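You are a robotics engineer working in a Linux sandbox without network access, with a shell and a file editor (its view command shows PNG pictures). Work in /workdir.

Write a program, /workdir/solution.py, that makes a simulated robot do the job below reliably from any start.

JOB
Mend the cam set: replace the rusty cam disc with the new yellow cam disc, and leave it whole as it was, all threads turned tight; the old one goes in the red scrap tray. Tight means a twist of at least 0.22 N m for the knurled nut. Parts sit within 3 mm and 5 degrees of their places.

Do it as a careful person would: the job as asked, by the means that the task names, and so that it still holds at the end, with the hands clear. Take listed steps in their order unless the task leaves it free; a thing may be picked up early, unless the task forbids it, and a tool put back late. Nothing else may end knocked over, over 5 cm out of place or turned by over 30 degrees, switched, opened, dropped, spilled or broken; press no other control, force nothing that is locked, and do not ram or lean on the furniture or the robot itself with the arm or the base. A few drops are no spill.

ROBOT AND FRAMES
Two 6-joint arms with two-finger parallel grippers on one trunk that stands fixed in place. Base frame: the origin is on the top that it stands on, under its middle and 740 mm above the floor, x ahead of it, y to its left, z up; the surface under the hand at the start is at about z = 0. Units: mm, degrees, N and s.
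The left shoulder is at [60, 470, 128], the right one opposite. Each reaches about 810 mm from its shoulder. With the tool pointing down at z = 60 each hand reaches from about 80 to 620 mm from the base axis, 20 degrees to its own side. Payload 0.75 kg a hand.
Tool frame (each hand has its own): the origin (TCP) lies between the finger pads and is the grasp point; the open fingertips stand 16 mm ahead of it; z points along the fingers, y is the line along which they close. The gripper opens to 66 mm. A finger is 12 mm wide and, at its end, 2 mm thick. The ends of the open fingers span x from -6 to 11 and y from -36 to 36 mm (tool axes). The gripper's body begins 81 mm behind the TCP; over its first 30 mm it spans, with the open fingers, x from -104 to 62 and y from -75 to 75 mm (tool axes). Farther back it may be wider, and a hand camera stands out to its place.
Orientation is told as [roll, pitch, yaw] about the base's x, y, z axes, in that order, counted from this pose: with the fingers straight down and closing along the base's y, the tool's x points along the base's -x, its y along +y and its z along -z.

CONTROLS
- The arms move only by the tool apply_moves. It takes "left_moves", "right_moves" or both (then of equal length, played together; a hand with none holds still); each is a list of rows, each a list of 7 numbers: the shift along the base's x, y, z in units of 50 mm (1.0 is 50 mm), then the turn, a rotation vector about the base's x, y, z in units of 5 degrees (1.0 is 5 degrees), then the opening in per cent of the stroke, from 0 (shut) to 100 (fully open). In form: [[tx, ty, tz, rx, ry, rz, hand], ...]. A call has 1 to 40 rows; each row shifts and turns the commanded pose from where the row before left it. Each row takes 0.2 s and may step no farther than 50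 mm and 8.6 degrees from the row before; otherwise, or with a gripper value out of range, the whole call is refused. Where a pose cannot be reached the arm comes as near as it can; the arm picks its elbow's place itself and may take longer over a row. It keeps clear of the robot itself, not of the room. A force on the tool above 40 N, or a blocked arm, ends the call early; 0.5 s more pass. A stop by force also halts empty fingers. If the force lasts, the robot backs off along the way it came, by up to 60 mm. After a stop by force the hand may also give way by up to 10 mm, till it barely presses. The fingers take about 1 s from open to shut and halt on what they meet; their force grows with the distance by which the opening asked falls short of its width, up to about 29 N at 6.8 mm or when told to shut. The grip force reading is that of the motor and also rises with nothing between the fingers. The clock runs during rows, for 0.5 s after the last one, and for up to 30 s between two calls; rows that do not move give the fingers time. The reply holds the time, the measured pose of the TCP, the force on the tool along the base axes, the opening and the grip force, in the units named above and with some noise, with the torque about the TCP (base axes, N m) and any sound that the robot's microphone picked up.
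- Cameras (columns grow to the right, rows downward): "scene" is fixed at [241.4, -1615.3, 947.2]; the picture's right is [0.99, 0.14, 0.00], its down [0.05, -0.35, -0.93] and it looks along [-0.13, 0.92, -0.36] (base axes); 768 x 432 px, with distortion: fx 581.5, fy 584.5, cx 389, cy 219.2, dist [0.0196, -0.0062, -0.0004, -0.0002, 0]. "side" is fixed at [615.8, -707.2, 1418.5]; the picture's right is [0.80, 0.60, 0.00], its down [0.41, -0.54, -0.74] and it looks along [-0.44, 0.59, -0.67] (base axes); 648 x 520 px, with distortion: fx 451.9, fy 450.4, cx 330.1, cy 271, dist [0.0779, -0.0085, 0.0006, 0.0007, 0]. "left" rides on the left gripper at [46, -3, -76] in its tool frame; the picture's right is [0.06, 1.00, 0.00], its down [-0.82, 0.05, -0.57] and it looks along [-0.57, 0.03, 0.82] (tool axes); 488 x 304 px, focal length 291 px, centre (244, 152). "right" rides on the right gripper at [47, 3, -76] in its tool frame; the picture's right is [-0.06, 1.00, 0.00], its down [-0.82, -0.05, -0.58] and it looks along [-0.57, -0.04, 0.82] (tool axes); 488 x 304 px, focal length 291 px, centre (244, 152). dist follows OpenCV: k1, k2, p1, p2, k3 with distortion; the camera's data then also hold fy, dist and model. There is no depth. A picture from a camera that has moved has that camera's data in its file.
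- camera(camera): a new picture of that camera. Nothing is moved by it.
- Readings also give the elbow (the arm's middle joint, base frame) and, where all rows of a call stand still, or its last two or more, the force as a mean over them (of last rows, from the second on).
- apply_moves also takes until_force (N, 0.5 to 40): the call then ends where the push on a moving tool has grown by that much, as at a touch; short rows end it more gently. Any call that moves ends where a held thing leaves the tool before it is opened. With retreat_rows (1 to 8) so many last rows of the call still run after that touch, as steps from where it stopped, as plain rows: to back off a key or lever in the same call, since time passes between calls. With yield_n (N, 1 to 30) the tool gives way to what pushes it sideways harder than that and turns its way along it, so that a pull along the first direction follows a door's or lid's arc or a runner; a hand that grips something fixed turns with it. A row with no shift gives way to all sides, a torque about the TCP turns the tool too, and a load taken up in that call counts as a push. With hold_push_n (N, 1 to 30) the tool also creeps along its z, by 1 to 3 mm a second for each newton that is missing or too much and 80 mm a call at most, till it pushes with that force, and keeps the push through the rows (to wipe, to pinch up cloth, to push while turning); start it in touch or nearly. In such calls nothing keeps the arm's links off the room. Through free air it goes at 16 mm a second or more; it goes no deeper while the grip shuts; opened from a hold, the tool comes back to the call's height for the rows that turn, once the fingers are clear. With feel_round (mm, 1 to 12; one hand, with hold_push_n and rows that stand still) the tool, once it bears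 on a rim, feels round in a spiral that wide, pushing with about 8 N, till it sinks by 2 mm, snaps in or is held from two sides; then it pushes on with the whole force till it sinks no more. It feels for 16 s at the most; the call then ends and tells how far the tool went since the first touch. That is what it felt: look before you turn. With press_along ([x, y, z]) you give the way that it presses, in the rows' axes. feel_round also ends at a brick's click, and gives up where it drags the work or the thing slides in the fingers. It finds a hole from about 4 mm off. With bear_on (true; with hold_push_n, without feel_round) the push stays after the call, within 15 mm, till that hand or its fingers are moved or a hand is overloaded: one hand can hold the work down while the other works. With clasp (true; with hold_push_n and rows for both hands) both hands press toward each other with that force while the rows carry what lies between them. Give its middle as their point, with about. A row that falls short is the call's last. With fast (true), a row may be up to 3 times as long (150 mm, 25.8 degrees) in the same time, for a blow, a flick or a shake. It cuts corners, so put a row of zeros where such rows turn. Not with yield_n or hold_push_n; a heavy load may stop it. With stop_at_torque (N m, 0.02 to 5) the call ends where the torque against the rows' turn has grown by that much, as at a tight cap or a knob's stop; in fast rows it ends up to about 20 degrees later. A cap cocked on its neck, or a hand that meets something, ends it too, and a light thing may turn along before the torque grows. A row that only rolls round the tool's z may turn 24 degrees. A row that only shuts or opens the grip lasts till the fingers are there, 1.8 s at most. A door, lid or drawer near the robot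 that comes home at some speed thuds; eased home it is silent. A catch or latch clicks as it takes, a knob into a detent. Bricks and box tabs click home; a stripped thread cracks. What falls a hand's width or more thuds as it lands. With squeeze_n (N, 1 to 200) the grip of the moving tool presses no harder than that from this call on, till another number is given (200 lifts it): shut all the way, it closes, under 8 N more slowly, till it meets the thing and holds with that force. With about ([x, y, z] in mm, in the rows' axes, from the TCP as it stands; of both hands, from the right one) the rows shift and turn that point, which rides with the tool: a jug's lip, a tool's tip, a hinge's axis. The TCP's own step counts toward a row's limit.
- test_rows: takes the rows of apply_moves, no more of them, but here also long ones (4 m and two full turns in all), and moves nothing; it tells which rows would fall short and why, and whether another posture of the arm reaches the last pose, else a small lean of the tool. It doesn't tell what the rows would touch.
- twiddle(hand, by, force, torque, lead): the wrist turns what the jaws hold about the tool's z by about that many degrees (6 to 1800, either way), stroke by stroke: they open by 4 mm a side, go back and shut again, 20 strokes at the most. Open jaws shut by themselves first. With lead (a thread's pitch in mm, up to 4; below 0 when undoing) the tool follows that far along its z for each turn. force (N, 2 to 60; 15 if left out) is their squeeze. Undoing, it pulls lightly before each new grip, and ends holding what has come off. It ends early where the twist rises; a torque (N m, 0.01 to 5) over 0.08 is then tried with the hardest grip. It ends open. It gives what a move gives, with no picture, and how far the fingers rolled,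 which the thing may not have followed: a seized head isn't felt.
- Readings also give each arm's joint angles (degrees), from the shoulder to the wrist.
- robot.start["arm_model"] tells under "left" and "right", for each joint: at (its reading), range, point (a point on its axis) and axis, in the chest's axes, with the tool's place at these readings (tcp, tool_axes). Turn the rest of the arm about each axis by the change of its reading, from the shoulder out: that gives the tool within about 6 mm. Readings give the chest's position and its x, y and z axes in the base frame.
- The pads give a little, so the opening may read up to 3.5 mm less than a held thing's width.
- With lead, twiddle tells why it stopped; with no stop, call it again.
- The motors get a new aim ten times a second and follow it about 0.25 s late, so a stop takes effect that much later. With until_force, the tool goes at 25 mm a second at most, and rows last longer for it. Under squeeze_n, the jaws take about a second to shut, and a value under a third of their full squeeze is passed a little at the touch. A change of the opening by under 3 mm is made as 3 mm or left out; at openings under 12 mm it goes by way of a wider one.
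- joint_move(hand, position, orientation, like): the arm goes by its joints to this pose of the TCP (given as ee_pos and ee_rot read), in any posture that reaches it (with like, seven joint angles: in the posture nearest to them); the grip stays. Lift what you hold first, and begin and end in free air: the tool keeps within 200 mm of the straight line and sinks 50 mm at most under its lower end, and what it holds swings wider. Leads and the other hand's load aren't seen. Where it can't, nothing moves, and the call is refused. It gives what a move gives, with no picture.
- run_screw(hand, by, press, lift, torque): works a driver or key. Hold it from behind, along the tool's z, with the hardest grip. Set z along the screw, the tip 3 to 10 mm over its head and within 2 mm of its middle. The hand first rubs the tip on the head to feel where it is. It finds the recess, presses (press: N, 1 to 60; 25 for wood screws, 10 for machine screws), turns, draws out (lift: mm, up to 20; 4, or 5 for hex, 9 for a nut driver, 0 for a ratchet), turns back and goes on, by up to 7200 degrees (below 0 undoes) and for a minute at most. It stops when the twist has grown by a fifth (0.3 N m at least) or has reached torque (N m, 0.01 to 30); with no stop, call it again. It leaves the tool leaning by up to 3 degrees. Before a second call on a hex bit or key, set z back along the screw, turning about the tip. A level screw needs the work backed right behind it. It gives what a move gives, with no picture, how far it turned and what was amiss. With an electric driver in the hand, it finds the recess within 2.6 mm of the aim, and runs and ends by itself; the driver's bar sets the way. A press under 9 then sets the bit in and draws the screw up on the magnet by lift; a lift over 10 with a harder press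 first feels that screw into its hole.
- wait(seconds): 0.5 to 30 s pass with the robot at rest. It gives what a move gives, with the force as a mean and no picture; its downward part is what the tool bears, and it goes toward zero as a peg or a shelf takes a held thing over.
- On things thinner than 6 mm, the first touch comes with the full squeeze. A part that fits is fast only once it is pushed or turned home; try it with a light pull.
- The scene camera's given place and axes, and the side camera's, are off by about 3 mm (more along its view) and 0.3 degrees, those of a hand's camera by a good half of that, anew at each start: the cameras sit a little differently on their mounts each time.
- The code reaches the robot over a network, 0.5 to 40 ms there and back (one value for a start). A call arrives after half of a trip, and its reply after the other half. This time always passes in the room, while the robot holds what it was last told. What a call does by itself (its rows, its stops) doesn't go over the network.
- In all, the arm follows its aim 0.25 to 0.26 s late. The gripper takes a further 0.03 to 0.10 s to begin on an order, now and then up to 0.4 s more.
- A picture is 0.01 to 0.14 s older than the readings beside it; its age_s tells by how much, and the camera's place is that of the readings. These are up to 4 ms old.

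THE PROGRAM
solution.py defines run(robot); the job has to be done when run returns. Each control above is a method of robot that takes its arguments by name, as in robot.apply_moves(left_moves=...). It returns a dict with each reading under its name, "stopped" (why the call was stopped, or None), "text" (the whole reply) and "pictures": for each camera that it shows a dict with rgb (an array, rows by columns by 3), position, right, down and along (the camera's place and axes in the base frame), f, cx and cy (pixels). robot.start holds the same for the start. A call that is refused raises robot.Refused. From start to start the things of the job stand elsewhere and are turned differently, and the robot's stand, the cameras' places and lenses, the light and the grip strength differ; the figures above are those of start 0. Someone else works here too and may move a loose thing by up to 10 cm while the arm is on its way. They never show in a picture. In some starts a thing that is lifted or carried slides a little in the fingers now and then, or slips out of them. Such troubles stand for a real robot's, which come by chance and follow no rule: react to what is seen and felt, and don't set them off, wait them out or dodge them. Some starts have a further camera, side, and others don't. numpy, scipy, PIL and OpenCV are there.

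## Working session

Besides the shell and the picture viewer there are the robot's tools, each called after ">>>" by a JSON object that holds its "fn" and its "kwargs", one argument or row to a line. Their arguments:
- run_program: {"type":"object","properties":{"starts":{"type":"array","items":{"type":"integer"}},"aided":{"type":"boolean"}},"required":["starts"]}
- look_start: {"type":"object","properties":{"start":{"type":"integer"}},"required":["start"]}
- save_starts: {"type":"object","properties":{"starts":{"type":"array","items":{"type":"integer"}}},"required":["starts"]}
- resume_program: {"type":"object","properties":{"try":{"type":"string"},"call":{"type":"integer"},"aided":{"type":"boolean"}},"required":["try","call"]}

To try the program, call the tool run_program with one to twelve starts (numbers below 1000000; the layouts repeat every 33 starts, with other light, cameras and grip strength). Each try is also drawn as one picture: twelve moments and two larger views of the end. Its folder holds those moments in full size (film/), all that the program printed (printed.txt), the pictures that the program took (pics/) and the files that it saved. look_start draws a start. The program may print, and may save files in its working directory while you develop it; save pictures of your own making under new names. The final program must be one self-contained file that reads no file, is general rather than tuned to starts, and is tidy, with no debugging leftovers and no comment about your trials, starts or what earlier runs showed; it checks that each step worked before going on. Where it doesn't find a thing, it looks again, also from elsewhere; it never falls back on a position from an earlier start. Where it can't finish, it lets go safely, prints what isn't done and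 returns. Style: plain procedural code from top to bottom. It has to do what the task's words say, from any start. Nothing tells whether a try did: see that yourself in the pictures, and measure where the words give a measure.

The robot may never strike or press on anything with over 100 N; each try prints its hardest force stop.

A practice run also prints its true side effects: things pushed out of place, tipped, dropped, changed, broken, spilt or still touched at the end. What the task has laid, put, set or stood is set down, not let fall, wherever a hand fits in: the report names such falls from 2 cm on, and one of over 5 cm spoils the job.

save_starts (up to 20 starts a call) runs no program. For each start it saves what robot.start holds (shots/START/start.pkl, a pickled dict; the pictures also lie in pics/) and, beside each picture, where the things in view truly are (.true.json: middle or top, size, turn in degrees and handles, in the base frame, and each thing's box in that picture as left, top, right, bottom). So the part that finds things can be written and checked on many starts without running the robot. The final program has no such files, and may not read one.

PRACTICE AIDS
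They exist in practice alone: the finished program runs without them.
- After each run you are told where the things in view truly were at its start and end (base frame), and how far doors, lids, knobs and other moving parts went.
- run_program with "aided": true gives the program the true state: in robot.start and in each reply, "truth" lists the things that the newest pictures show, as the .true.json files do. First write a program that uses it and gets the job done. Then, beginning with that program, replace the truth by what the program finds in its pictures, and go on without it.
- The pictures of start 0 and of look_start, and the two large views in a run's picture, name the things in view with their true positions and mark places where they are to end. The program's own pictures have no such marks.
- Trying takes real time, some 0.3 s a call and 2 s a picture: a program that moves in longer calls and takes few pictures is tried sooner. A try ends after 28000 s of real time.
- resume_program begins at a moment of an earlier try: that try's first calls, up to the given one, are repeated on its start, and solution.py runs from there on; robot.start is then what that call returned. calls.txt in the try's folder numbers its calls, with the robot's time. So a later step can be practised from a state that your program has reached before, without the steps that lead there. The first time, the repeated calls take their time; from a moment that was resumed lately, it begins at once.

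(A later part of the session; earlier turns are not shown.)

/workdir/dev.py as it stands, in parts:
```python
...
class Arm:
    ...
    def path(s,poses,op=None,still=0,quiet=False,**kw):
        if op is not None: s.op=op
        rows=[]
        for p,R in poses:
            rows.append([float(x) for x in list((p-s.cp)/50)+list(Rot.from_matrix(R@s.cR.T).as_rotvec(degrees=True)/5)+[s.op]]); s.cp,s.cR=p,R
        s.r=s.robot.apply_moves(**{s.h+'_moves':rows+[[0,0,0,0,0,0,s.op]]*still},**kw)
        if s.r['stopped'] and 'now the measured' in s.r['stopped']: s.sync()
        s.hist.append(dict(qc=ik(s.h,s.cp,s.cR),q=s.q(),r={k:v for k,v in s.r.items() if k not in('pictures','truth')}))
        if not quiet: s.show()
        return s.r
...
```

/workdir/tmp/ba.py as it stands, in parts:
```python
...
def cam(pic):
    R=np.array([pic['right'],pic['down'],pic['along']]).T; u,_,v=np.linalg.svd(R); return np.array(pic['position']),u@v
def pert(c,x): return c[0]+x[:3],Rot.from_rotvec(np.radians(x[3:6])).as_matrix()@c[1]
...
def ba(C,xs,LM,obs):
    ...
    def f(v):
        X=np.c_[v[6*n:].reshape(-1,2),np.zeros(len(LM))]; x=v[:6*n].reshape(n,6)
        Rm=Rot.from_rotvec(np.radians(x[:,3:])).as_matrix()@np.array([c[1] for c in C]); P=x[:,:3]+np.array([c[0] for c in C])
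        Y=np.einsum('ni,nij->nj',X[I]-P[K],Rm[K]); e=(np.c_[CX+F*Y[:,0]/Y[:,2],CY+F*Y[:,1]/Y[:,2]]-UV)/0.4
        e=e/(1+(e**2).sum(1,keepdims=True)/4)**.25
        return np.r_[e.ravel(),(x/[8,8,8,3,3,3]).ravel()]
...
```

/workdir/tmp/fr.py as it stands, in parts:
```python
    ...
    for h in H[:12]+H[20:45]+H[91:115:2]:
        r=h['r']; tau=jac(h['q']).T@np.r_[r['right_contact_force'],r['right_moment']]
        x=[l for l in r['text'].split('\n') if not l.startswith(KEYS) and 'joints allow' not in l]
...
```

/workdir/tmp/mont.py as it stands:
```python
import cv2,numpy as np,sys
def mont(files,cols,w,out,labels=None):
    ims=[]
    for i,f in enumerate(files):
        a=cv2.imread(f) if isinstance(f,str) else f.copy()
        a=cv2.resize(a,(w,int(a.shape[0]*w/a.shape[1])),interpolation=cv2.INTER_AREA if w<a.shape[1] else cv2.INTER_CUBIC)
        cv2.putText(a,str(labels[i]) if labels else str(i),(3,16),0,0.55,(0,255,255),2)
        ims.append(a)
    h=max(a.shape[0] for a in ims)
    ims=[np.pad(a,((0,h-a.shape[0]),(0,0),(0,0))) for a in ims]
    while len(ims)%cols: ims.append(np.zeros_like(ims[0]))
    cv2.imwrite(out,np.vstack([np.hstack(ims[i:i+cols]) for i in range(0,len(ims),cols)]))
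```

```bash
cd /workdir
cat > core.py <<'E'
import cv2
import numpy as np
from scipy.optimize import least_squares
from scipy.spatial import cKDTree
from scipy.spatial.transform import Rotation

# ---------------------------------------------------------------- arm geometry
UPPER_ARM, ELBOW_BEND, FOREARM, HAND = 305.94, 11.31, 300.0, 199.7
TOOL_DOWN = np.diag([-1.0, 1.0, -1.0])
LINK_TO_TOOL = np.array([[0.0, 0.0, 1.0], [0.0, 1.0, 0.0], [-1.0, 0.0, 0.0]])
UP = np.array([0.0, 0.0, 1.0])
# Spread of the unknown errors: joint zeros, sag, camera shift and turn, base tilt and height, link lengths.
ERROR_SPREAD = np.array([0.5, 1, 1, 3, 3, 3] + [0.3, 0.3, 0.5, 0.5] + [2, 2, 2, 0.25, 0.25, 0.25] + [0.4, 0.4, 1.0] + [0.6, 0.6])


def turn(axis, degrees):
    """Rotation matrices about one axis, for one angle or an array of them."""
    c, s = np.cos(np.radians(degrees)), np.sin(np.radians(degrees))
    i, j = (axis + 1) % 3, (axis + 2) % 3
    m = np.zeros(np.shape(degrees) + (3, 3))
    m[..., axis, axis] = 1
    m[..., i, i] = m[..., j, j] = c
    m[..., j, i], m[..., i, j] = s, -s
    return m


def from_rotvec(degrees):
    return Rotation.from_rotvec(degrees, degrees=True).as_matrix()


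def to_rotvec(matrix):
    return Rotation.from_matrix(matrix).as_rotvec(degrees=True)


def wrap(degrees):
    return (degrees + 180.0) % 360.0 - 180.0


def tool_axes(yaw, lean=0.0):
    """Fingers down and closing level; a positive lean turns the hand's camera toward the vertical."""
    return turn(2, yaw) @ turn(1, lean) @ TOOL_DOWN


def chain(shoulder, q, stretch=(0.0, 0.0)):
    """Elbow, wrist, tool point and tool axes at the joint angles q (last index: the six joints)."""
    q = np.asarray(q, float)
    swing = turn(2, q[..., 0])
    elbow = shoulder + (swing @ turn(1, q[..., 1] + ELBOW_BEND))[..., 2] * (UPPER_ARM + stretch[0])
    fore = swing @ turn(1, q[..., 1] + q[..., 2] - 90)
    wrist = elbow + fore[..., 0] * (FOREARM + stretch[1])
    axes = fore @ turn(0, q[..., 3]) @ turn(1, q[..., 4]) @ turn(0, q[..., 5]) @ LINK_TO_TOOL
    return elbow, wrist, wrist + axes[..., 2] * HAND, axes


def joints(shoulder, point, axes):
    """Joint angles with the elbow up; a pose out of reach gives the stretched arm."""
    w = point - axes[..., 2] * HAND - shoulder
    d = np.linalg.norm(w, axis=-1)
    swing = np.degrees(np.arctan2(w[..., 1], w[..., 0]))
    inner = np.arccos(np.clip((UPPER_ARM ** 2 + d ** 2 - FOREARM ** 2) / (2 * UPPER_ARM * d), -1, 1))
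    lift = np.degrees(np.arctan2(np.hypot(w[..., 0], w[..., 1]), w[..., 2]) - inner) - ELBOW_BEND
    fold = np.arccos(np.clip((UPPER_ARM ** 2 + FOREARM ** 2 - d ** 2) / (2 * UPPER_ARM * FOREARM), -1, 1))
    bend = 180 - np.degrees(fold) + ELBOW_BEND
    m = np.swapaxes(turn(2, swing) @ turn(1, lift + bend - 90), -1, -2) @ axes @ LINK_TO_TOOL.T
    wrist = [np.arctan2(m[..., 1, 0], -m[..., 2, 0]), np.arccos(np.clip(m[..., 0, 0], -1, 1)), np.arctan2(m[..., 0, 1], m[..., 0, 2])]
    return np.stack([swing, lift, bend, *np.degrees(wrist)], axis=-1)


def true_tool(arm, q, errors=None):
    """Where the tool really is when the motors read q."""
    e = arm["errors"] if errors is None else errors
    q = np.asarray(q, float)
    elbow, wrist, point, axes = chain(arm["shoulder"], q)
    swing = turn(2, q[..., 0])
    fore = swing @ turn(1, q[..., 1] + q[..., 2] - 90)
    load = wrist + 80 * axes[..., 2]
    pivots = [(arm["shoulder"], swing[..., 1], 300), (elbow, swing[..., 1], 300), (wrist, fore[..., 0], 80),
              (wrist, (fore @ turn(0, q[..., 3]))[..., 1], 80)]
    real = q + e[:6]
    for k, (pivot, axis, lever) in enumerate(pivots):
        real[..., k + 1] += e[6 + k] * np.sum(np.cross(UP, load - pivot) * axis, axis=-1) / lever
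    _, _, point, axes = chain(np.zeros(3), real, e[19:21])
    tilt = turn(0, e[16]) @ turn(1, e[17])
    return arm["shoulder"] + e[18] * UP + point @ tilt.T, tilt @ axes


def true_camera(arm, q, errors=None):
    e = arm["errors"] if errors is None else errors
    point, axes = true_tool(arm, q, e)
    return point + axes @ (arm["mount"][0] + e[10:13]), axes @ from_rotvec(e[13:16]) @ arm["mount"][1]


def motor_pose(arm, point, axes):
    """The pose that the motors have to read for the tool to be truly at the given one."""
    p, r = np.array(point, float), np.array(axes, float)
    for _ in range(4):
        tp, tr = true_tool(arm, joints(arm["shoulder"], p, r))
        p, r = p + point - tp, axes @ np.swapaxes(tr, -1, -2) @ r
    return p, r


# ---------------------------------------------------------------- cameras
def make_view(picture):
    u, _, vt = np.linalg.svd(np.array([picture["right"], picture["down"], picture["along"]], float).T)
    return {"rgb": np.asarray(picture["rgb"]), "at": np.array(picture["position"], float), "axes": u @ vt,
            "focal": np.array([picture["f"], picture.get("fy", picture["f"])], float),
            "centre": np.array([picture["cx"], picture["cy"]], float), "dist": picture.get("dist")}


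def project(view, points):
    """Pixels of points in the base frame; points behind the camera land far outside the picture."""
    c = (np.asarray(points, float) - view["at"]) @ view["axes"]
    xy = np.where(c[..., 2:] > 5, c[..., :2] / np.maximum(c[..., 2:], 5), 50.0)
    if view["dist"] is not None:
        k1, k2, p1, p2, k3 = view["dist"]
        x, y = xy[..., 0], xy[..., 1]
        r2 = np.minimum(x * x + y * y, 2.0)
        gain = 1 + r2 * (k1 + r2 * (k2 + r2 * k3))
        xy = np.stack([x * gain + 2 * p1 * x * y + p2 * (r2 + 2 * x * x), y * gain + p1 * (r2 + 2 * y * y) + 2 * p2 * x * y], axis=-1)
    return xy * view["focal"] + view["centre"]


def on_plane(view, pixels, z=0.0):
    """Where the rays through pixels of a hand's camera meet the level plane at height z."""
    xy = (np.asarray(pixels, float) - view["centre"]) / view["focal"]
    rays = np.concatenate([xy, np.ones(xy.shape[:-1] + (1,))], axis=-1) @ view["axes"].T
    return view["at"] + rays * ((z - view["at"][2]) / np.minimum(rays[..., 2:], -0.02))


def table_mask(rgb):
    r, g, b = cv2.split(cv2.GaussianBlur(rgb.astype(np.float32), (0, 0), 1.2) + 2)
    return (g + b > 2.36 * r) & (np.abs(np.log(b / g)) < 0.22) & (g > 45)


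# ---------------------------------------------------------------- calibration from the specks on the table
def find_specks(rgb):
    table = cv2.morphologyEx(table_mask(rgb).astype(np.uint8), cv2.MORPH_OPEN, np.ones((5, 5), np.uint8))
    _, labels, stats, _ = cv2.connectedComponentsWithStats(1 - table)
    table[stats[labels, cv2.CC_STAT_AREA] < 150] = 1
    inside = cv2.erode(table, np.ones((13, 13), np.uint8), borderValue=0) > 0
    if not inside.any():
        return np.zeros((0, 2))
    light = np.log(rgb[..., 1].astype(np.float32) + rgb[..., 2] + 10)
    dark = cv2.GaussianBlur(light, (0, 0), 4.0) - cv2.GaussianBlur(light, (0, 0), 1.4)
    peaks = inside & (dark == cv2.dilate(dark, np.ones((9, 9), np.uint8))) & (dark > 6.5 * np.median(np.abs(dark[inside])))
    dv, du = np.mgrid[-5:6, -5:6]
    specks = []
    for v, u in zip(*np.nonzero(peaks)):
        d = dark[v - 5:v + 6, u - 5:u + 6]
        uu, vv = d[5, 7] + d[5, 3] - 2 * d[5, 5], d[7, 5] + d[3, 5] - 2 * d[5, 5]
        uv = (d[7, 7] + d[3, 3] - d[7, 3] - d[3, 7]) / 4
        if uu * vv - uv * uv > 0.17 * (uu + vv) ** 2:
            w = np.maximum(d - 0.35 * d[5, 5], 0)
            specks.append((u + np.sum(w * du) / w.sum(), v + np.sum(w * dv) / w.sum()))
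    return np.array(specks).reshape(-1, 2)


def match_specks(view, specks, marks):
    """The number of the known mark behind each speck (-1: none), allowing for an error in the view's pose."""
    best = np.full(len(specks), -1)
    ground = on_plane(view, specks)
    pairs = np.array([(i, j) for i, near in enumerate(cKDTree(marks).query_ball_point(ground, 35)) for j in near])
    if len(pairs) < 6:
        return best
    shifts = marks[pairs[:, 1]] - ground[pairs[:, 0]]
    gaps = np.linalg.norm(shifts[:, None] - shifts[None], axis=-1)

    def seen(x, points):
        return project(dict(view, at=view["at"] + x[:3], axes=from_rotvec(x[3:]) @ view["axes"]), points)

    for k in np.argsort(-np.exp(-gaps ** 2 / 18).sum(axis=1))[:12]:
        (i, j), x = pairs[gaps[k] < 4].T, np.zeros(6)
        for gate in (6, 4, 2.5, 1.5):
            if len(i) >= 3:
                x = least_squares(lambda x: np.r_[(seen(x, marks[j]) - specks[i]).ravel() / 0.7, x / [5, 5, 5, 2, 2, 2]],
                                  x, loss="soft_l1", max_nfev=8).x
                gap, j = cKDTree(seen(x, marks)).query(specks)
                i, j = np.nonzero(gap < gate)[0], j[gap < gate]
        if len(i) > np.sum(best >= 0):
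            best[:] = -1
            best[i] = j
        if len(i) > max(10, 0.4 * len(specks)):
            break
    return best


def speck_misfit(arm, errors):
    """The marks that all sightings give under these errors, and each sighting's miss in pixels."""
    shot, mark, xy = arm["sight_shot"], arm["sight_mark"], arm["sight_ray"]
    at, axes = true_camera(arm, np.array(arm["shots"]), errors)
    at, axes = at[shot], axes[shot]
    rays = axes[:, :, 0] * xy[:, :1] + axes[:, :, 1] * xy[:, 1:] + axes[:, :, 2]
    depth = -at[:, 2] / rays[:, 2]
    ground = at + rays * depth[:, None]
    weight = depth ** -3.0
    marks = np.stack([np.bincount(mark, weight * ground[:, k]) for k in range(3)], axis=1) / np.bincount(mark, weight)[:, None]
    c = np.einsum("ni,nij->nj", marks[mark] - at, axes)
    return marks, (c[:, :2] / c[:, 2:] - xy) * arm["focal"]


def learn_from(arm, view):
    """Adds a picture's specks to the arm's map of the table and refits the arm's errors. Tells if it could."""
    specks = find_specks(view["rgb"])
    specks = specks[np.linalg.norm(on_plane(view, specks) - view["at"], axis=1) < 520]
    if len(specks) < 8:
        return False
    marks = speck_misfit(arm, arm["errors"])[0] if arm["shots"] else np.zeros((0, 3))
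    numbers = match_specks(view, specks, marks) if arm["shots"] else np.full(len(specks), -1)
    if arm["shots"] and np.sum(numbers >= 0) < 8:
        return False
    numbers[numbers < 0] = len(marks) + np.arange(np.sum(numbers < 0))
    arm["sight_shot"] = np.r_[arm["sight_shot"], np.full(len(specks), len(arm["shots"]))]
    arm["sight_mark"] = np.r_[arm["sight_mark"], numbers]
    arm["sight_ray"] = np.vstack([arm["sight_ray"], (specks - view["centre"]) / view["focal"]])
    arm["shots"].append(view["q"])

    def misfit(errors, soft):
        miss = speck_misfit(arm, errors)[1] / 0.6
        miss /= (1 + np.sum(miss ** 2, axis=1, keepdims=True) / soft ** 2) ** 0.25
        return np.r_[miss.ravel(), (errors - arm["expected"]) / arm["spread"]]

    for soft in (10, 1):
        arm["errors"] = least_squares(misfit, arm["errors"], args=(soft,), x_scale=ERROR_SPREAD, max_nfev=6).x
    return True


def look(robot, arm, learn=False):
    """A picture from the arm's camera, with the camera's true pose."""
    view = make_view(robot.camera(camera=arm["side"])["pictures"][arm["side"]])
    axes = view["axes"] @ arm["mount"][1].T
    view["q"] = joints(arm["shoulder"], view["at"] - axes @ arm["mount"][0], axes)
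    view["at"], view["axes"] = true_camera(arm, view["q"])
    view["learnt"] = learn and learn_from(arm, view)
    view["at"], view["axes"] = true_camera(arm, view["q"])
    view["tool"] = true_tool(arm, view["q"])
    return view


# ---------------------------------------------------------------- moving
def take_readings(arm, reply):
    side = arm["side"]
    arm["read"] = (np.array(reply[side + "_ee_pos"], float),
                   Rotation.from_euler("xyz", reply[side + "_ee_rot"], degrees=True).as_matrix() @ TOOL_DOWN)
    arm["q"] = joints(arm["shoulder"], *arm["read"])
    arm["force"] = np.array(reply[side + "_contact_force"], float)
    arm["moment"] = np.array(reply[side + "_moment"], float)
    arm["opening"] = float(reply[side + "_opening"])


def make_arm(start, side):
    shoulder = np.array(start["chest position"], float) + start["arm_model"][side]["point"][1]
    arm = {"side": side, "shoulder": shoulder, "errors": np.zeros(len(ERROR_SPREAD)), "expected": np.zeros(len(ERROR_SPREAD)),
           "spread": ERROR_SPREAD.copy(), "grip": 100.0, "shots": [],
           "sight_shot": np.zeros(0, int), "sight_mark": np.zeros(0, int), "sight_ray": np.zeros((0, 2))}
    take_readings(arm, start)
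    view = make_view(start["pictures"][side])
    point, axes = arm["aim"] = arm["read"]
    arm["mount"] = (axes.T @ (view["at"] - point), axes.T @ view["axes"])
    arm["focal"] = view["focal"]
    return arm


def tool_now(arm):
    return true_tool(arm, arm["q"])


def play(robot, arm, aims, still=0, **options):
    """Plays one row per commanded pose, then rows that stand still. Returns the reply."""
    rows = []
    for point, axes in aims:
        rows.append([*(point - arm["aim"][0]) / 50, *to_rotvec(axes @ arm["aim"][1].T) / 5, arm["grip"]])
        arm["aim"] = (point, axes)
    rows += [[0, 0, 0, 0, 0, 0, arm["grip"]]] * still
    reply = robot.apply_moves(**{arm["side"] + "_moves": [[float(x) for x in row] for row in rows]}, **options)
    take_readings(arm, reply)
    if reply["stopped"]:
        arm["aim"] = arm["read"]
    return reply
E
cat > harness.py <<'E'
import sys, pickle, numpy as np
np.set_printoptions(precision=2,suppress=True,linewidth=200)
KEYS=('time','left_','right_','chest')
class Spy:
    """dev wrapper: counts calls, prints unusual reply text"""
    def __init__(s,robot,n=0): s.robot=robot; s.start=robot.start; s.Refused=robot.Refused; s.n=n; s.last=robot.start; s.truth=robot.start.get('truth'); s.t=0
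    def __getattr__(s,name):
        def f(**kw):
            s.n+=1; r=getattr(s.robot,name)(**kw)
            if name!='camera':
                s.last=r; s.t=r.get('time',s.t)
                x=[l for l in r['text'].split('\n') if not l.startswith(KEYS) and 'joints allow' not in l]
                if x or r['stopped']: print(f'   [{s.n} t={s.t} {name}]',x,r['stopped'] if r['stopped'] and r['stopped'] not in r['text'] else '')
            if r.get('truth'): s.truth=r['truth']
            return r
        return f
def dump(name,obj): pickle.dump(obj,open(name+'.pkl','wb'))
def load(name): return pickle.load(open('/workdir/runs/'+name+'.pkl','rb'))
E
cat > xp.py <<'E'
from core import *
from harness import *
V=[]
def go(robot,arm,p,R,step=30,still=0,**kw):
    p1,R1=motor_pose(arm,np.array(p,float),R); p0,R0=arm['aim']
    q0,q1=joints(arm['shoulder'],p0,R0),joints(arm['shoulder'],p1,R1)
    assert abs(q1[5])<172 and q1[4]<125 and q1[2]>14,q1
    n=min(int(max(np.linalg.norm(p1-p0)/step,np.abs(q1-q0).sum()/9))+1,40-still); w=to_rotvec(R1@R0.T)
    aims=[(p0+(p1-p0)*t,chain(arm['shoulder'],q0+(q1-q0)*t)[3] if np.abs(q1-q0).max()>20 else from_rotvec(w*t)@R0) for t in np.arange(1,n+1)/n]
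    return play(robot,arm,aims,still,**kw)
def err(arm,p,R):
    tp,tR=tool_now(arm); return np.r_[tp-p,to_rotvec(tR@R.T)]
def settle(robot,arm,p,R,n=8,tol=0.6,show=False):
    qt=joints(arm['shoulder'],*motor_pose(arm,np.array(p,float),R))
    for i in range(n):
        e=err(arm,p,R)
        if show: print('   settle',e,arm['q']-qt)
        if np.linalg.norm(e[:3])<tol and np.abs(e[3:]).max()<0.6: break
        qa=joints(arm['shoulder'],*arm['aim'])+0.9*(qt-arm['q'])
        play(robot,arm,[chain(arm['shoulder'],qa)[2:]])
    return err(arm,p,R)
def shot(robot,arm,tag='',learn=False):
    v=look(robot,arm,learn); v['tag']=tag; v['n']=robot.n; v['truth']=robot.truth; v['opening']=arm['opening']; V.append(v); return v
def st(robot,arm,tag=''):
    p,R=tool_now(arm); print(f'[{robot.n} t={robot.t}]',tag,'tool',p,'aim-read',arm['aim'][0]-arm['read'][0],'F',arm['force'],'M',arm['moment'],'op',arm['opening'],robot.last[arm['side']+'_grip_force'])
def truth(robot,name):
    return [(t['centre'],t['yaw'],t['tilt']) for t in robot.truth if name in t['name']]
E
cat > solution.py <<'E'
import sys,time; sys.path.insert(0,'/workdir')
from xp import *
def run(robot):
    robot=Spy(robot); a=make_arm(robot.start,'right')
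    for p,yaw,lean in [([170,-200,220],60,20),([200,-180,160],60,0),([200,-180,160],10,10),([220,-200,200],-40,25),([180,-200,170],110,20),([230,-80,170],120,0),([170,-60,190],60,25),([240,-280,150],60,-10),([120,-200,170],85,10),([120,-150,170],30,10)]:
        go(robot,a,p,tool_axes(yaw,lean),still=2); t=time.time(); v=shot(robot,a,learn=True); print(v['learnt'],round(time.time()-t,1),a['errors'])
    print(np.median(np.linalg.norm(speck_misfit(a,a['errors'])[1],axis=1)))
    for yaw in (85,0):
        R=tool_axes(yaw,30); p=np.array([95,-114,210.])-R@a['mount'][0]*[1,1,0]
        p[2]=165
        go(robot,a,p,R,still=1); settle(robot,a,p,R,show=True); shot(robot,a,'top',learn=True)
    R=tool_axes(60); p=[95,-114,145]; go(robot,a,p,R); settle(robot,a,p,R,show=True); shot(robot,a,'above',learn=True)
    print(robot.n); dump('state',(a,robot.n)); dump('views',V)
E
```

```text
(no output)
```

>>> {"fn": "run_program", "kwargs": {
  "starts": [0],
  "aided": true
}}

```text
start 0: the program ran to its end; ended at 57 s after 37 calls; force stops 0; side effects: none; picture: runs/006_start0/film.png
truly, at the start (base frame, mm): blue cam disc middle [89.0, -119.0, 34.0], turned 85.0 degrees; yellow cam disc middle [171.0, -232.0, 4.0], turned -44.0 degrees; green cam disc middle [95.0, -114.0, 70.0], turned 85.0 degrees; red cam disc middle [99.0, -112.0, 88.0], turned 85.0 degrees; thrust collar middle [95.0, -114.0, 96.0], turned 85.0 degrees; knurled nut middle [95.0, -114.0, 107.0], turned 85.0 degrees; rusty cam disc middle [95.0, -108.0, 52.0], turned 85.0 degrees; scrap top [110.0, 155.0, 4.0], turned 85.0 degrees
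truly, at the end (base frame, mm): blue cam disc middle [89.0, -119.0, 34.0], turned 85.0 degrees; yellow cam disc middle [171.0, -232.0, 4.0], turned -44.0 degrees; green cam disc middle [95.0, -114.0, 70.0], turned 85.0 degrees; red cam disc middle [99.0, -112.0, 88.0], turned 85.0 degrees; thrust collar middle [95.0, -114.0, 96.0], turned 85.0 degrees; knurled nut middle [95.0, -114.0, 107.0], turned 85.0 degrees; rusty cam disc middle [95.0, -108.0, 52.0], turned 85.0 degrees; scrap top [110.0, 155.0, 4.0], turned 85.0 degrees; red scrap tray middle [110.0, 155.0, 15.0], turned 85.0 degrees; leaflet middle [-234.0, -114.0, 133.0], turned 93.0 degrees
True 0.8 [0. 0. 0. 0. 0. 0. 0. 0. 0. 0. 0. 0. 0. 0. 0. 0. 0. 0. 0. 0. 0.]
True 0.9 [ 0.   -0.1  -0.12 -1.39 -1.32 -2.23 -0.01 -0.01 -0.    0.1  -0.07  0.   -0.26 -0.01 -0.01 -0.02  0.01 -0.01  0.02  0.01 -0.01]
True 0.5 [ 0.    0.28 -0.04 -1.42 -2.2  -2.13  0.03 -0.01 -0.01 -0.05 -1.48  0.34  0.38 -0.    0.04 -0.02 -0.01  0.04 -0.05 -0.03  0.04]
True 0.8 [-0.    0.09  0.3  -1.47 -2.14 -2.18  0.01  0.02 -0.15 -0.11 -1.77  0.47  0.23  0.    0.03 -0.02  0.04 -0.04  0.03  0.01 -0.  ]
True 0.7 [-0.    0.16  0.42 -1.42 -2.12 -2.17 -0.   -0.02 -0.16 -0.15 -1.89  0.46  0.29 -0.01 -0.01 -0.02  0.04 -0.07  0.02  0.02 -0.01]
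True 0.5 [ 0.    0.13  0.41 -1.37 -2.12 -2.09 -0.03  0.01 -0.15 -0.11 -2.02  0.4   0.73 -0.01 -0.02 -0.02  0.04 -0.04 -0.18  0.05 -0.02]
True 0.6 [-0.    0.17  0.33 -1.36 -2.09 -2.06 -0.05 -0.01 -0.18 -0.12 -1.99  0.43  0.62 -0.   -0.01 -0.02 -0.1  -0.18 -0.06 -0.05  0.07]
True 0.7 [ 0.    0.1   0.4  -1.33 -2.12 -2.03 -0.   -0.03 -0.16 -0.14 -1.92  0.52  0.47  0.02 -0.02 -0.02 -0.11 -0.24 -0.11 -0.02  0.04]
True 0.4 [-0.    0.14  0.36 -1.34 -2.08 -2.04 -0.01 -0.04 -0.2  -0.14 -1.91  0.54  0.48  0.02 -0.03 -0.02 -0.12 -0.25 -0.17 -0.05  0.08]
True 0.7 [-0.    0.09  0.39 -1.35 -2.09 -2.05 -0.   -0.05 -0.2  -0.15 -1.96  0.56  0.52  0.02 -0.03 -0.02 -0.12 -0.24 -0.18 -0.06  0.09]
0.14557917339625598
   settle [ 3.75 -0.04  0.19 -0.02 -0.1  -0.9 ] [-0.62  0.08 -0.16  0.05  0.09  0.31]
   settle [-0.3   0.32  0.17 -0.01  0.06  0.  ] [ 0.02  0.06 -0.13  0.07  0.08  0.01]
   settle [ 2.08  2.04 -4.33 -1.18 -0.77  0.6 ] [ 0.4   1.26 -1.06 -1.18  0.5   0.4 ]
   settle [-0.54 -0.85  0.14 -0.38 -0.01 -0.17] [ 0.08 -0.05  0.03 -0.09  0.19  0.41]
   settle [ 0.28  0.14  0.26 -0.12 -0.02 -0.42] [-0.05 -0.04 -0.01  0.02 -0.04  0.41]
   settle [ 6.5   1.43 -3.41 -0.78  0.02 -0.84] [-0.97  1.05 -0.63 -0.07  0.35 -0.11]
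   settle [ 0.29  0.36 -0.76 -0.22 -0.22  0.26] [ 0.1   0.23 -0.14 -0.25  0.1  -0.1 ]
   settle [-0.82 -0.34  0.25  0.15  0.01  0.45] [ 0.11 -0.18  0.18  0.02 -0.14 -0.35]
   settle [-0.72 -0.44  0.25  0.15  0.01  0.45] [ 0.09 -0.2   0.2   0.02 -0.15 -0.36]
   settle [-0.52 -0.44  0.26  0.11 -0.07  0.06] [ 0.11 -0.18  0.17 -0.06 -0.11  0.07]
   settle [-1.21 -2.04  0.49 -0.37  0.11  0.04] [ 0.12 -0.18  0.12  0.08  0.43  0.05]
   settle [-1.01 -0.64  0.24  0.08  0.07  0.05] [ 0.11 -0.19  0.19  0.08 -0.07  0.04]
   settle [-1.01 -0.44  0.54  0.08  0.07  0.05] [ 0.11 -0.17  0.1   0.08 -0.01  0.04]
37
```

```bash
cd /workdir; cat > sv.py <<'E'
import sys; sys.path.insert(0,'/workdir/tmp')
from mont import *; from harness import *; import core
def bgr(v): return np.ascontiguousarray(v['rgb'][...,::-1])
def crop(v,c,w,h):
    u,vv=np.round(core.project(v,c)).astype(int); a=np.pad(bgr(v),((300,300),(300,300),(0,0))); return a[300+vv-h//2:300+vv+h//2,300+u-w//2:300+u+w//2]
def rect(v,c,z,half=40,res=0.2,yaw=0):
    g=np.arange(-half,half,res)+res/2; X,Y=np.meshgrid(g,-g); P=np.stack([X,Y,0*X],-1)@core.turn(2,yaw).T+[c[0],c[1],z]
    uv=core.project(v,P).astype(np.float32); return cv2.remap(bgr(v),uv[...,0],uv[...,1],cv2.INTER_CUBIC)
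E
python3 -c "
from sv import *
V=load('006_start0/views')
ims=[crop(v,[95,-114,90],200,200) for v in V[-3:]]+[rect(v,[95,-114],114) for v in V[-3:]]
mont(ims,3,500,'tmp/a.png')
"
```

```text
(no output)
```

View /workdir/tmp/a.png

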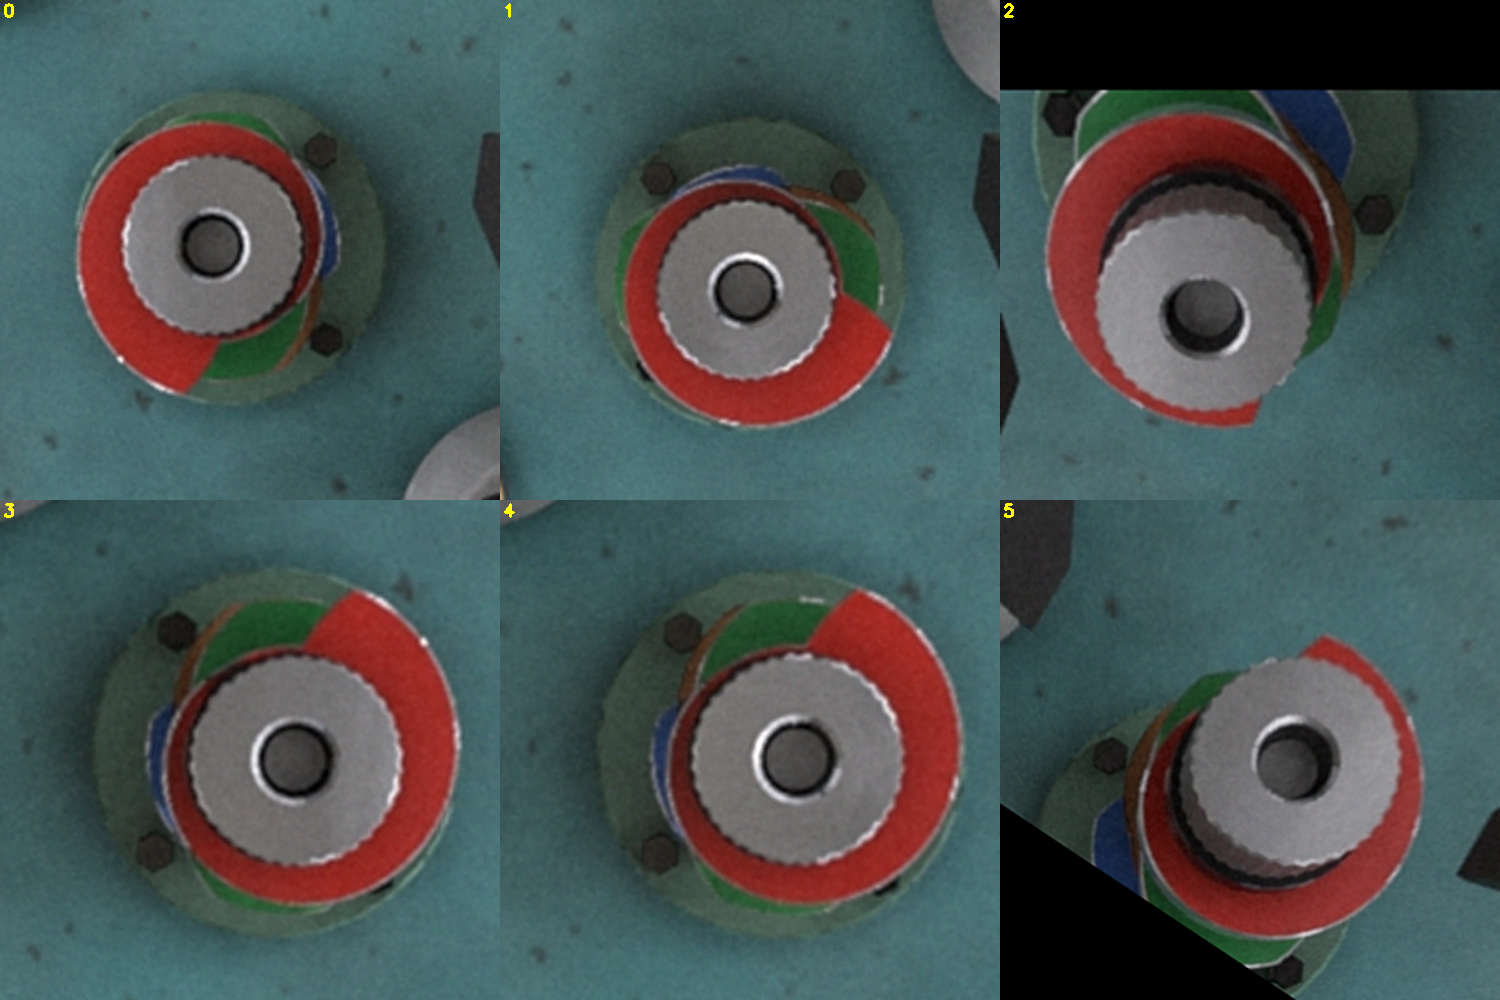

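```bash
cd /workdir; cat > solution.py <<'E'
import sys,time; sys.path.insert(0,'/workdir')
from xp import *
def run(robot):
    a,n=load('006_start0/state'); robot=Spy(robot,n)
    S=np.array([102.4,-115.6,0]); R=tool_axes(45)
    p=S+[0,0,135]; go(robot,a,p,R); print(settle(robot,a,p,R))
    p=S+[0,0,118]; a['grip']=75; go(robot,a,p,R,step=8); print(settle(robot,a,p,R)); shot(robot,a); st(robot,a,'around')
    a['grip']=0; play(robot,a,[],still=3); st(robot,a,'shut'); shot(robot,a); print(truth(robot,'nut'))
    for i in range(4):
        r=robot.twiddle(hand='right',by=-360,lead=-1.75,force=25); take_readings(a,r); st(robot,a,'tw'); print(a['q']); shot(robot,a); print(truth(robot,'nut'))
        if a['opening']<36: break
    dump('state',(a,robot.n)); dump('views',V)
E
```

```text
(no output)
```

>>> {"fn": "resume_program", "kwargs": {
  "try": "006_start0",
  "call": 37,
  "aided": true
}}

```text
start 0: the program ran to its end; ended at 187 s after 25 calls; force stops 0; side effects: cs collar is still touched; cs nut is still touched; picture: runs/007_start0/film.png
truly, at the start (base frame, mm): blue cam disc middle [89.0, -119.0, 34.0], turned 85.0 degrees; yellow cam disc middle [171.0, -232.0, 4.0], turned -44.0 degrees; green cam disc middle [95.0, -114.0, 70.0], turned 85.0 degrees; red cam disc middle [99.0, -112.0, 88.0], turned 85.0 degrees; thrust collar middle [95.0, -114.0, 96.0], turned 85.0 degrees; knurled nut middle [95.0, -114.0, 107.0], turned 85.0 degrees; rusty cam disc middle [95.0, -108.0, 52.0], turned 85.0 degrees; scrap top [110.0, 155.0, 4.0], turned 85.0 degrees
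truly, at the end (base frame, mm): blue cam disc middle [89.0, -119.0, 34.0], turned 85.0 degrees; yellow cam disc middle [171.0, -232.0, 4.0], turned -44.0 degrees; green cam disc middle [94.0, -114.0, 70.0], turned 85.0 degrees; red cam disc middle [99.0, -112.0, 88.0], turned 85.0 degrees; thrust collar middle [94.0, -114.0, 96.0], turned 85.0 degrees; knurled nut middle [95.0, -114.0, 107.0], turned 75.0 degrees; rusty cam disc middle [95.0, -108.0, 52.0], turned 85.0 degrees; scrap top [110.0, 155.0, 4.0], turned 85.0 degrees; red scrap tray middle [110.0, 155.0, 15.0], turned 85.0 degrees; leaflet middle [-234.0, -114.0, 133.0], turned 93.0 degrees
[-0.38  0.49 -0.35  0.19  0.27 -0.1 ]
[ 0.39 -0.06 -0.53 -0.17 -0.05 -0.12]
[56 t=70.8] around tool [ 102.79 -115.66  117.47] aim-read [-3.84  1.53  2.39] F [-0.6 -3.  -2. ] M [ 0.04 -0.09  0.  ] op 49.9 0.0
[57 t=72.3] shut tool [ 102.79 -115.55  117.47] aim-read [-3.84  1.43  2.39] F [-0.2 -0.8  1. ] M [-0.02  0.05  0.09] op 33.0 28.7
[([95.0, -114.0, 107.0], 85.0, 0)]
   [59 t=146.2 twiddle] ['fingers rolled: -104.0', 'strokes: 4'] 
[59 t=146.2] tw tool [ 108.35 -106.19  120.09] aim-read [-9.34 -7.97 -0.11] F [-1.4 -2.1 -0.9] M [ 0.08 -0.06 -0.01] op 66.0 0.0
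[  82.16    3.84  105.74    1.87   70.8  -158.55]
[([95.0, -114.0, 107.0], 75.0, 0)]
   [61 t=186.8 twiddle] ['fingers rolled: 0.0', 'strokes: 0', 'stopped: the grip shut on nothing'] 
[61 t=186.8] tw tool [ 108.4  -106.02  114.09] aim-read [-9.34 -8.27  5.89] F [-0.3  1.4  2.7] M [ 0.02 -0.03  0.12] op 34.1 22.8
[ 81.66   3.9  106.9    2.87  68.97  19.35]
[([95.0, -114.0, 107.0], 75.0, 0)]
```

```bash
cd /workdir; ls runs/007_start0 runs/007_start0/film; python3 -c "
from sv import *
import glob
V=load('007_start0/views')
mont([bgr(v) for v in V],4,488,'tmp/a.png')
a=cv2.imread('tmp/a.png'); b=cv2.imread('runs/007_start0/film.png'); print(b.shape)
b=cv2.resize(b,(a.shape[1],b.shape[0]*a.shape[1]//b.shape[1])); cv2.imwrite('tmp/a.png',np.vstack([a,b]))
"
```

```text
runs/007_start0:
calls.txt
film
film.png
pics
printed.txt
solution.py
state.pkl
views.pkl

runs/007_start0/film:
00_0s.png
01_6s.png
02_17s.png
03_25s.png
04_31s.png
05_37s.png
06_52s.png
07_57s.png
08_62s.png
09_68s.png
10_187s.png
11_187s.png
(1000, 1280, 3)
```

View /workdir/tmp/a.png

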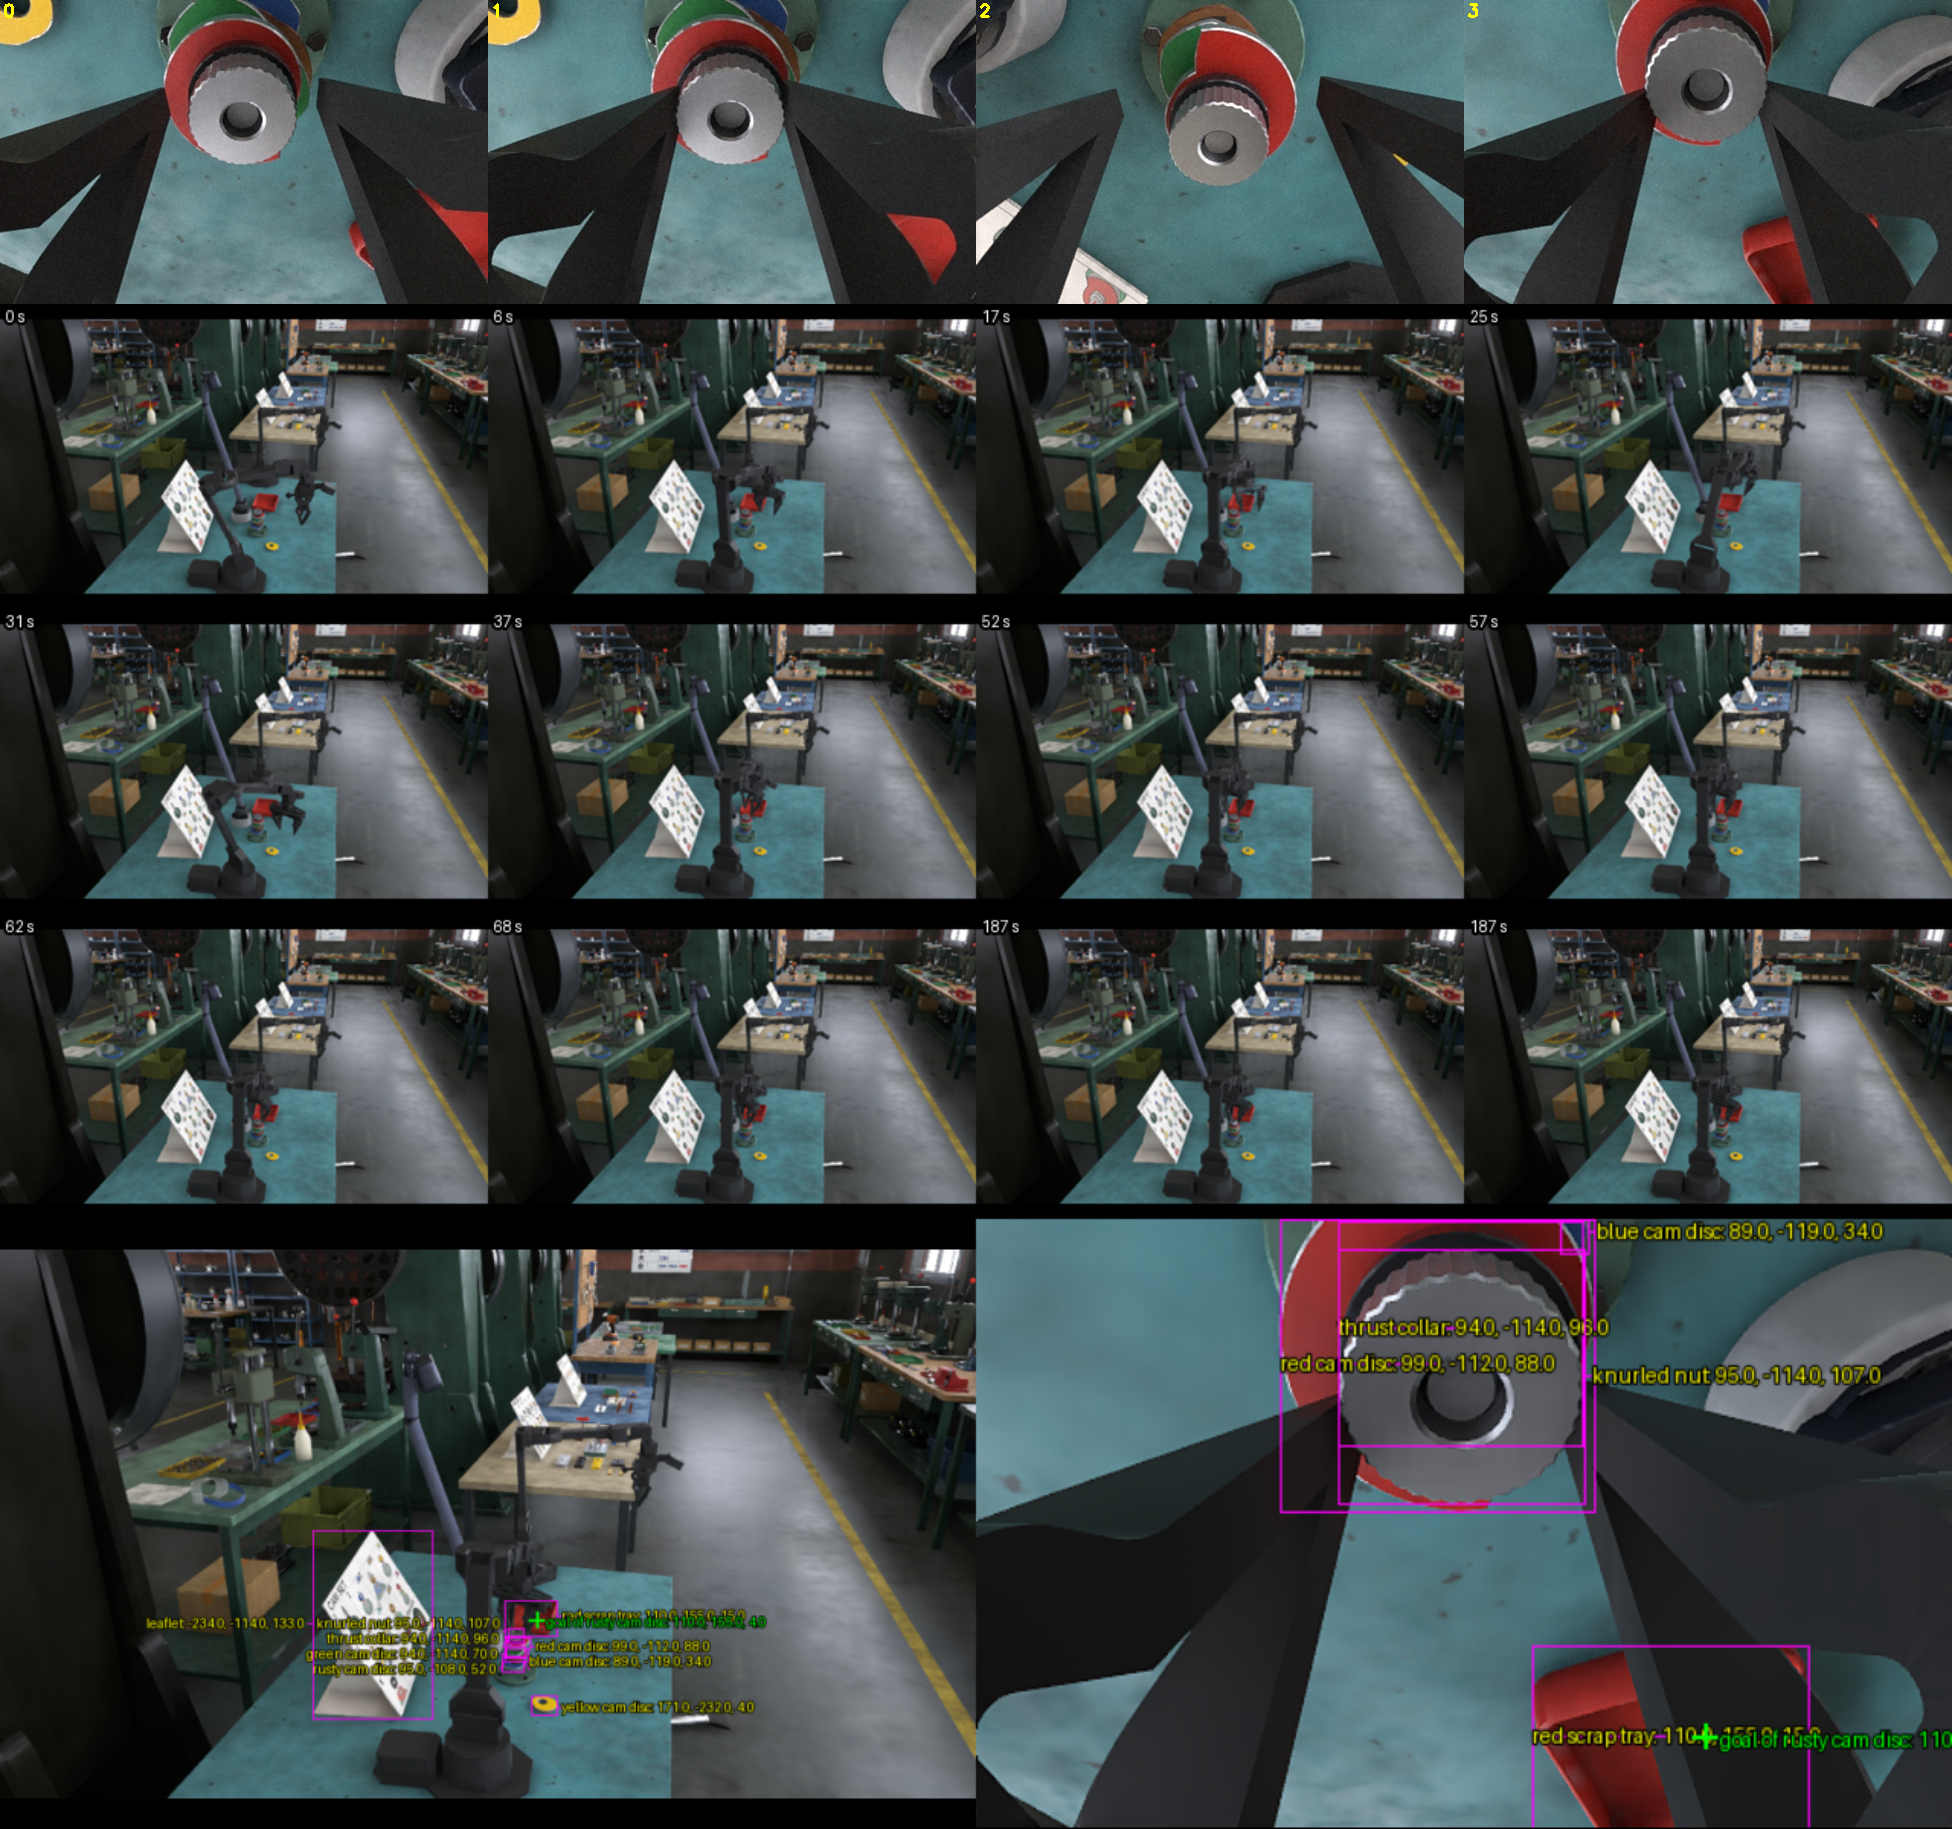

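```bash
cd /workdir
cat >> xp.py <<'E'
def sweep(robot,a,S,z0,z1,y0,y1,step=8,**kw):
    """turn about the vertical through S, keeping the present joint offset of the aim"""
    n=int(abs(y1-y0)/step)+1
    aims=[motor_pose(a,np.array([S[0],S[1],z0+(z1-z0)*t]),tool_axes(y0+(y1-y0)*t)) for t in np.arange(1,n+1)/n]
    return play(robot,a,aims,**kw)
E
cat > solution.py <<'E'
import sys,time; sys.path.insert(0,'/workdir')
from xp import *
def run(robot):
    a,n=load('006_start0/state'); robot=Spy(robot,n)
    S=np.array([102.4,-115.6,0]); R=tool_axes(-50)
    p=S+[0,0,135]; go(robot,a,p,R); print(settle(robot,a,p,R))
    z=119
    for i in range(12):
        p=S+[0,0,z]; a['grip']=75; go(robot,a,p,R,step=8); e=settle(robot,a,p,R,n=4,tol=1); v=shot(robot,a); print(i,e,truth(robot,'nut'))
        a['grip']=0; play(robot,a,[],still=1); st(robot,a,'shut')
        if i==0:
            for y in range(-50,70,20): sweep(robot,a,S,z,z,y,y+20); st(robot,a,f'turn {y+20} {err(a,p,tool_axes(y+20))}')
        else: sweep(robot,a,S,z,z+1,-50,70); st(robot,a,f'turned {err(a,p,tool_axes(70))}')
        z0=tool_now(a)[0][2]
        go(robot,a,S+[0,0,z+12],tool_axes(70),step=4,still=2); st(robot,a,'pull')
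        if tool_now(a)[0][2]>z0+5: break
        go(robot,a,S+[0,0,z],tool_axes(70),step=6)
        a['grip']=75; play(robot,a,[],still=1); sweep(robot,a,S,z,z,70,-50); z+=0.5
    shot(robot,a); print(truth(robot,'nut'))
    dump('state',(a,robot.n)); dump('views',V)
E
```

```text
(no output)
```

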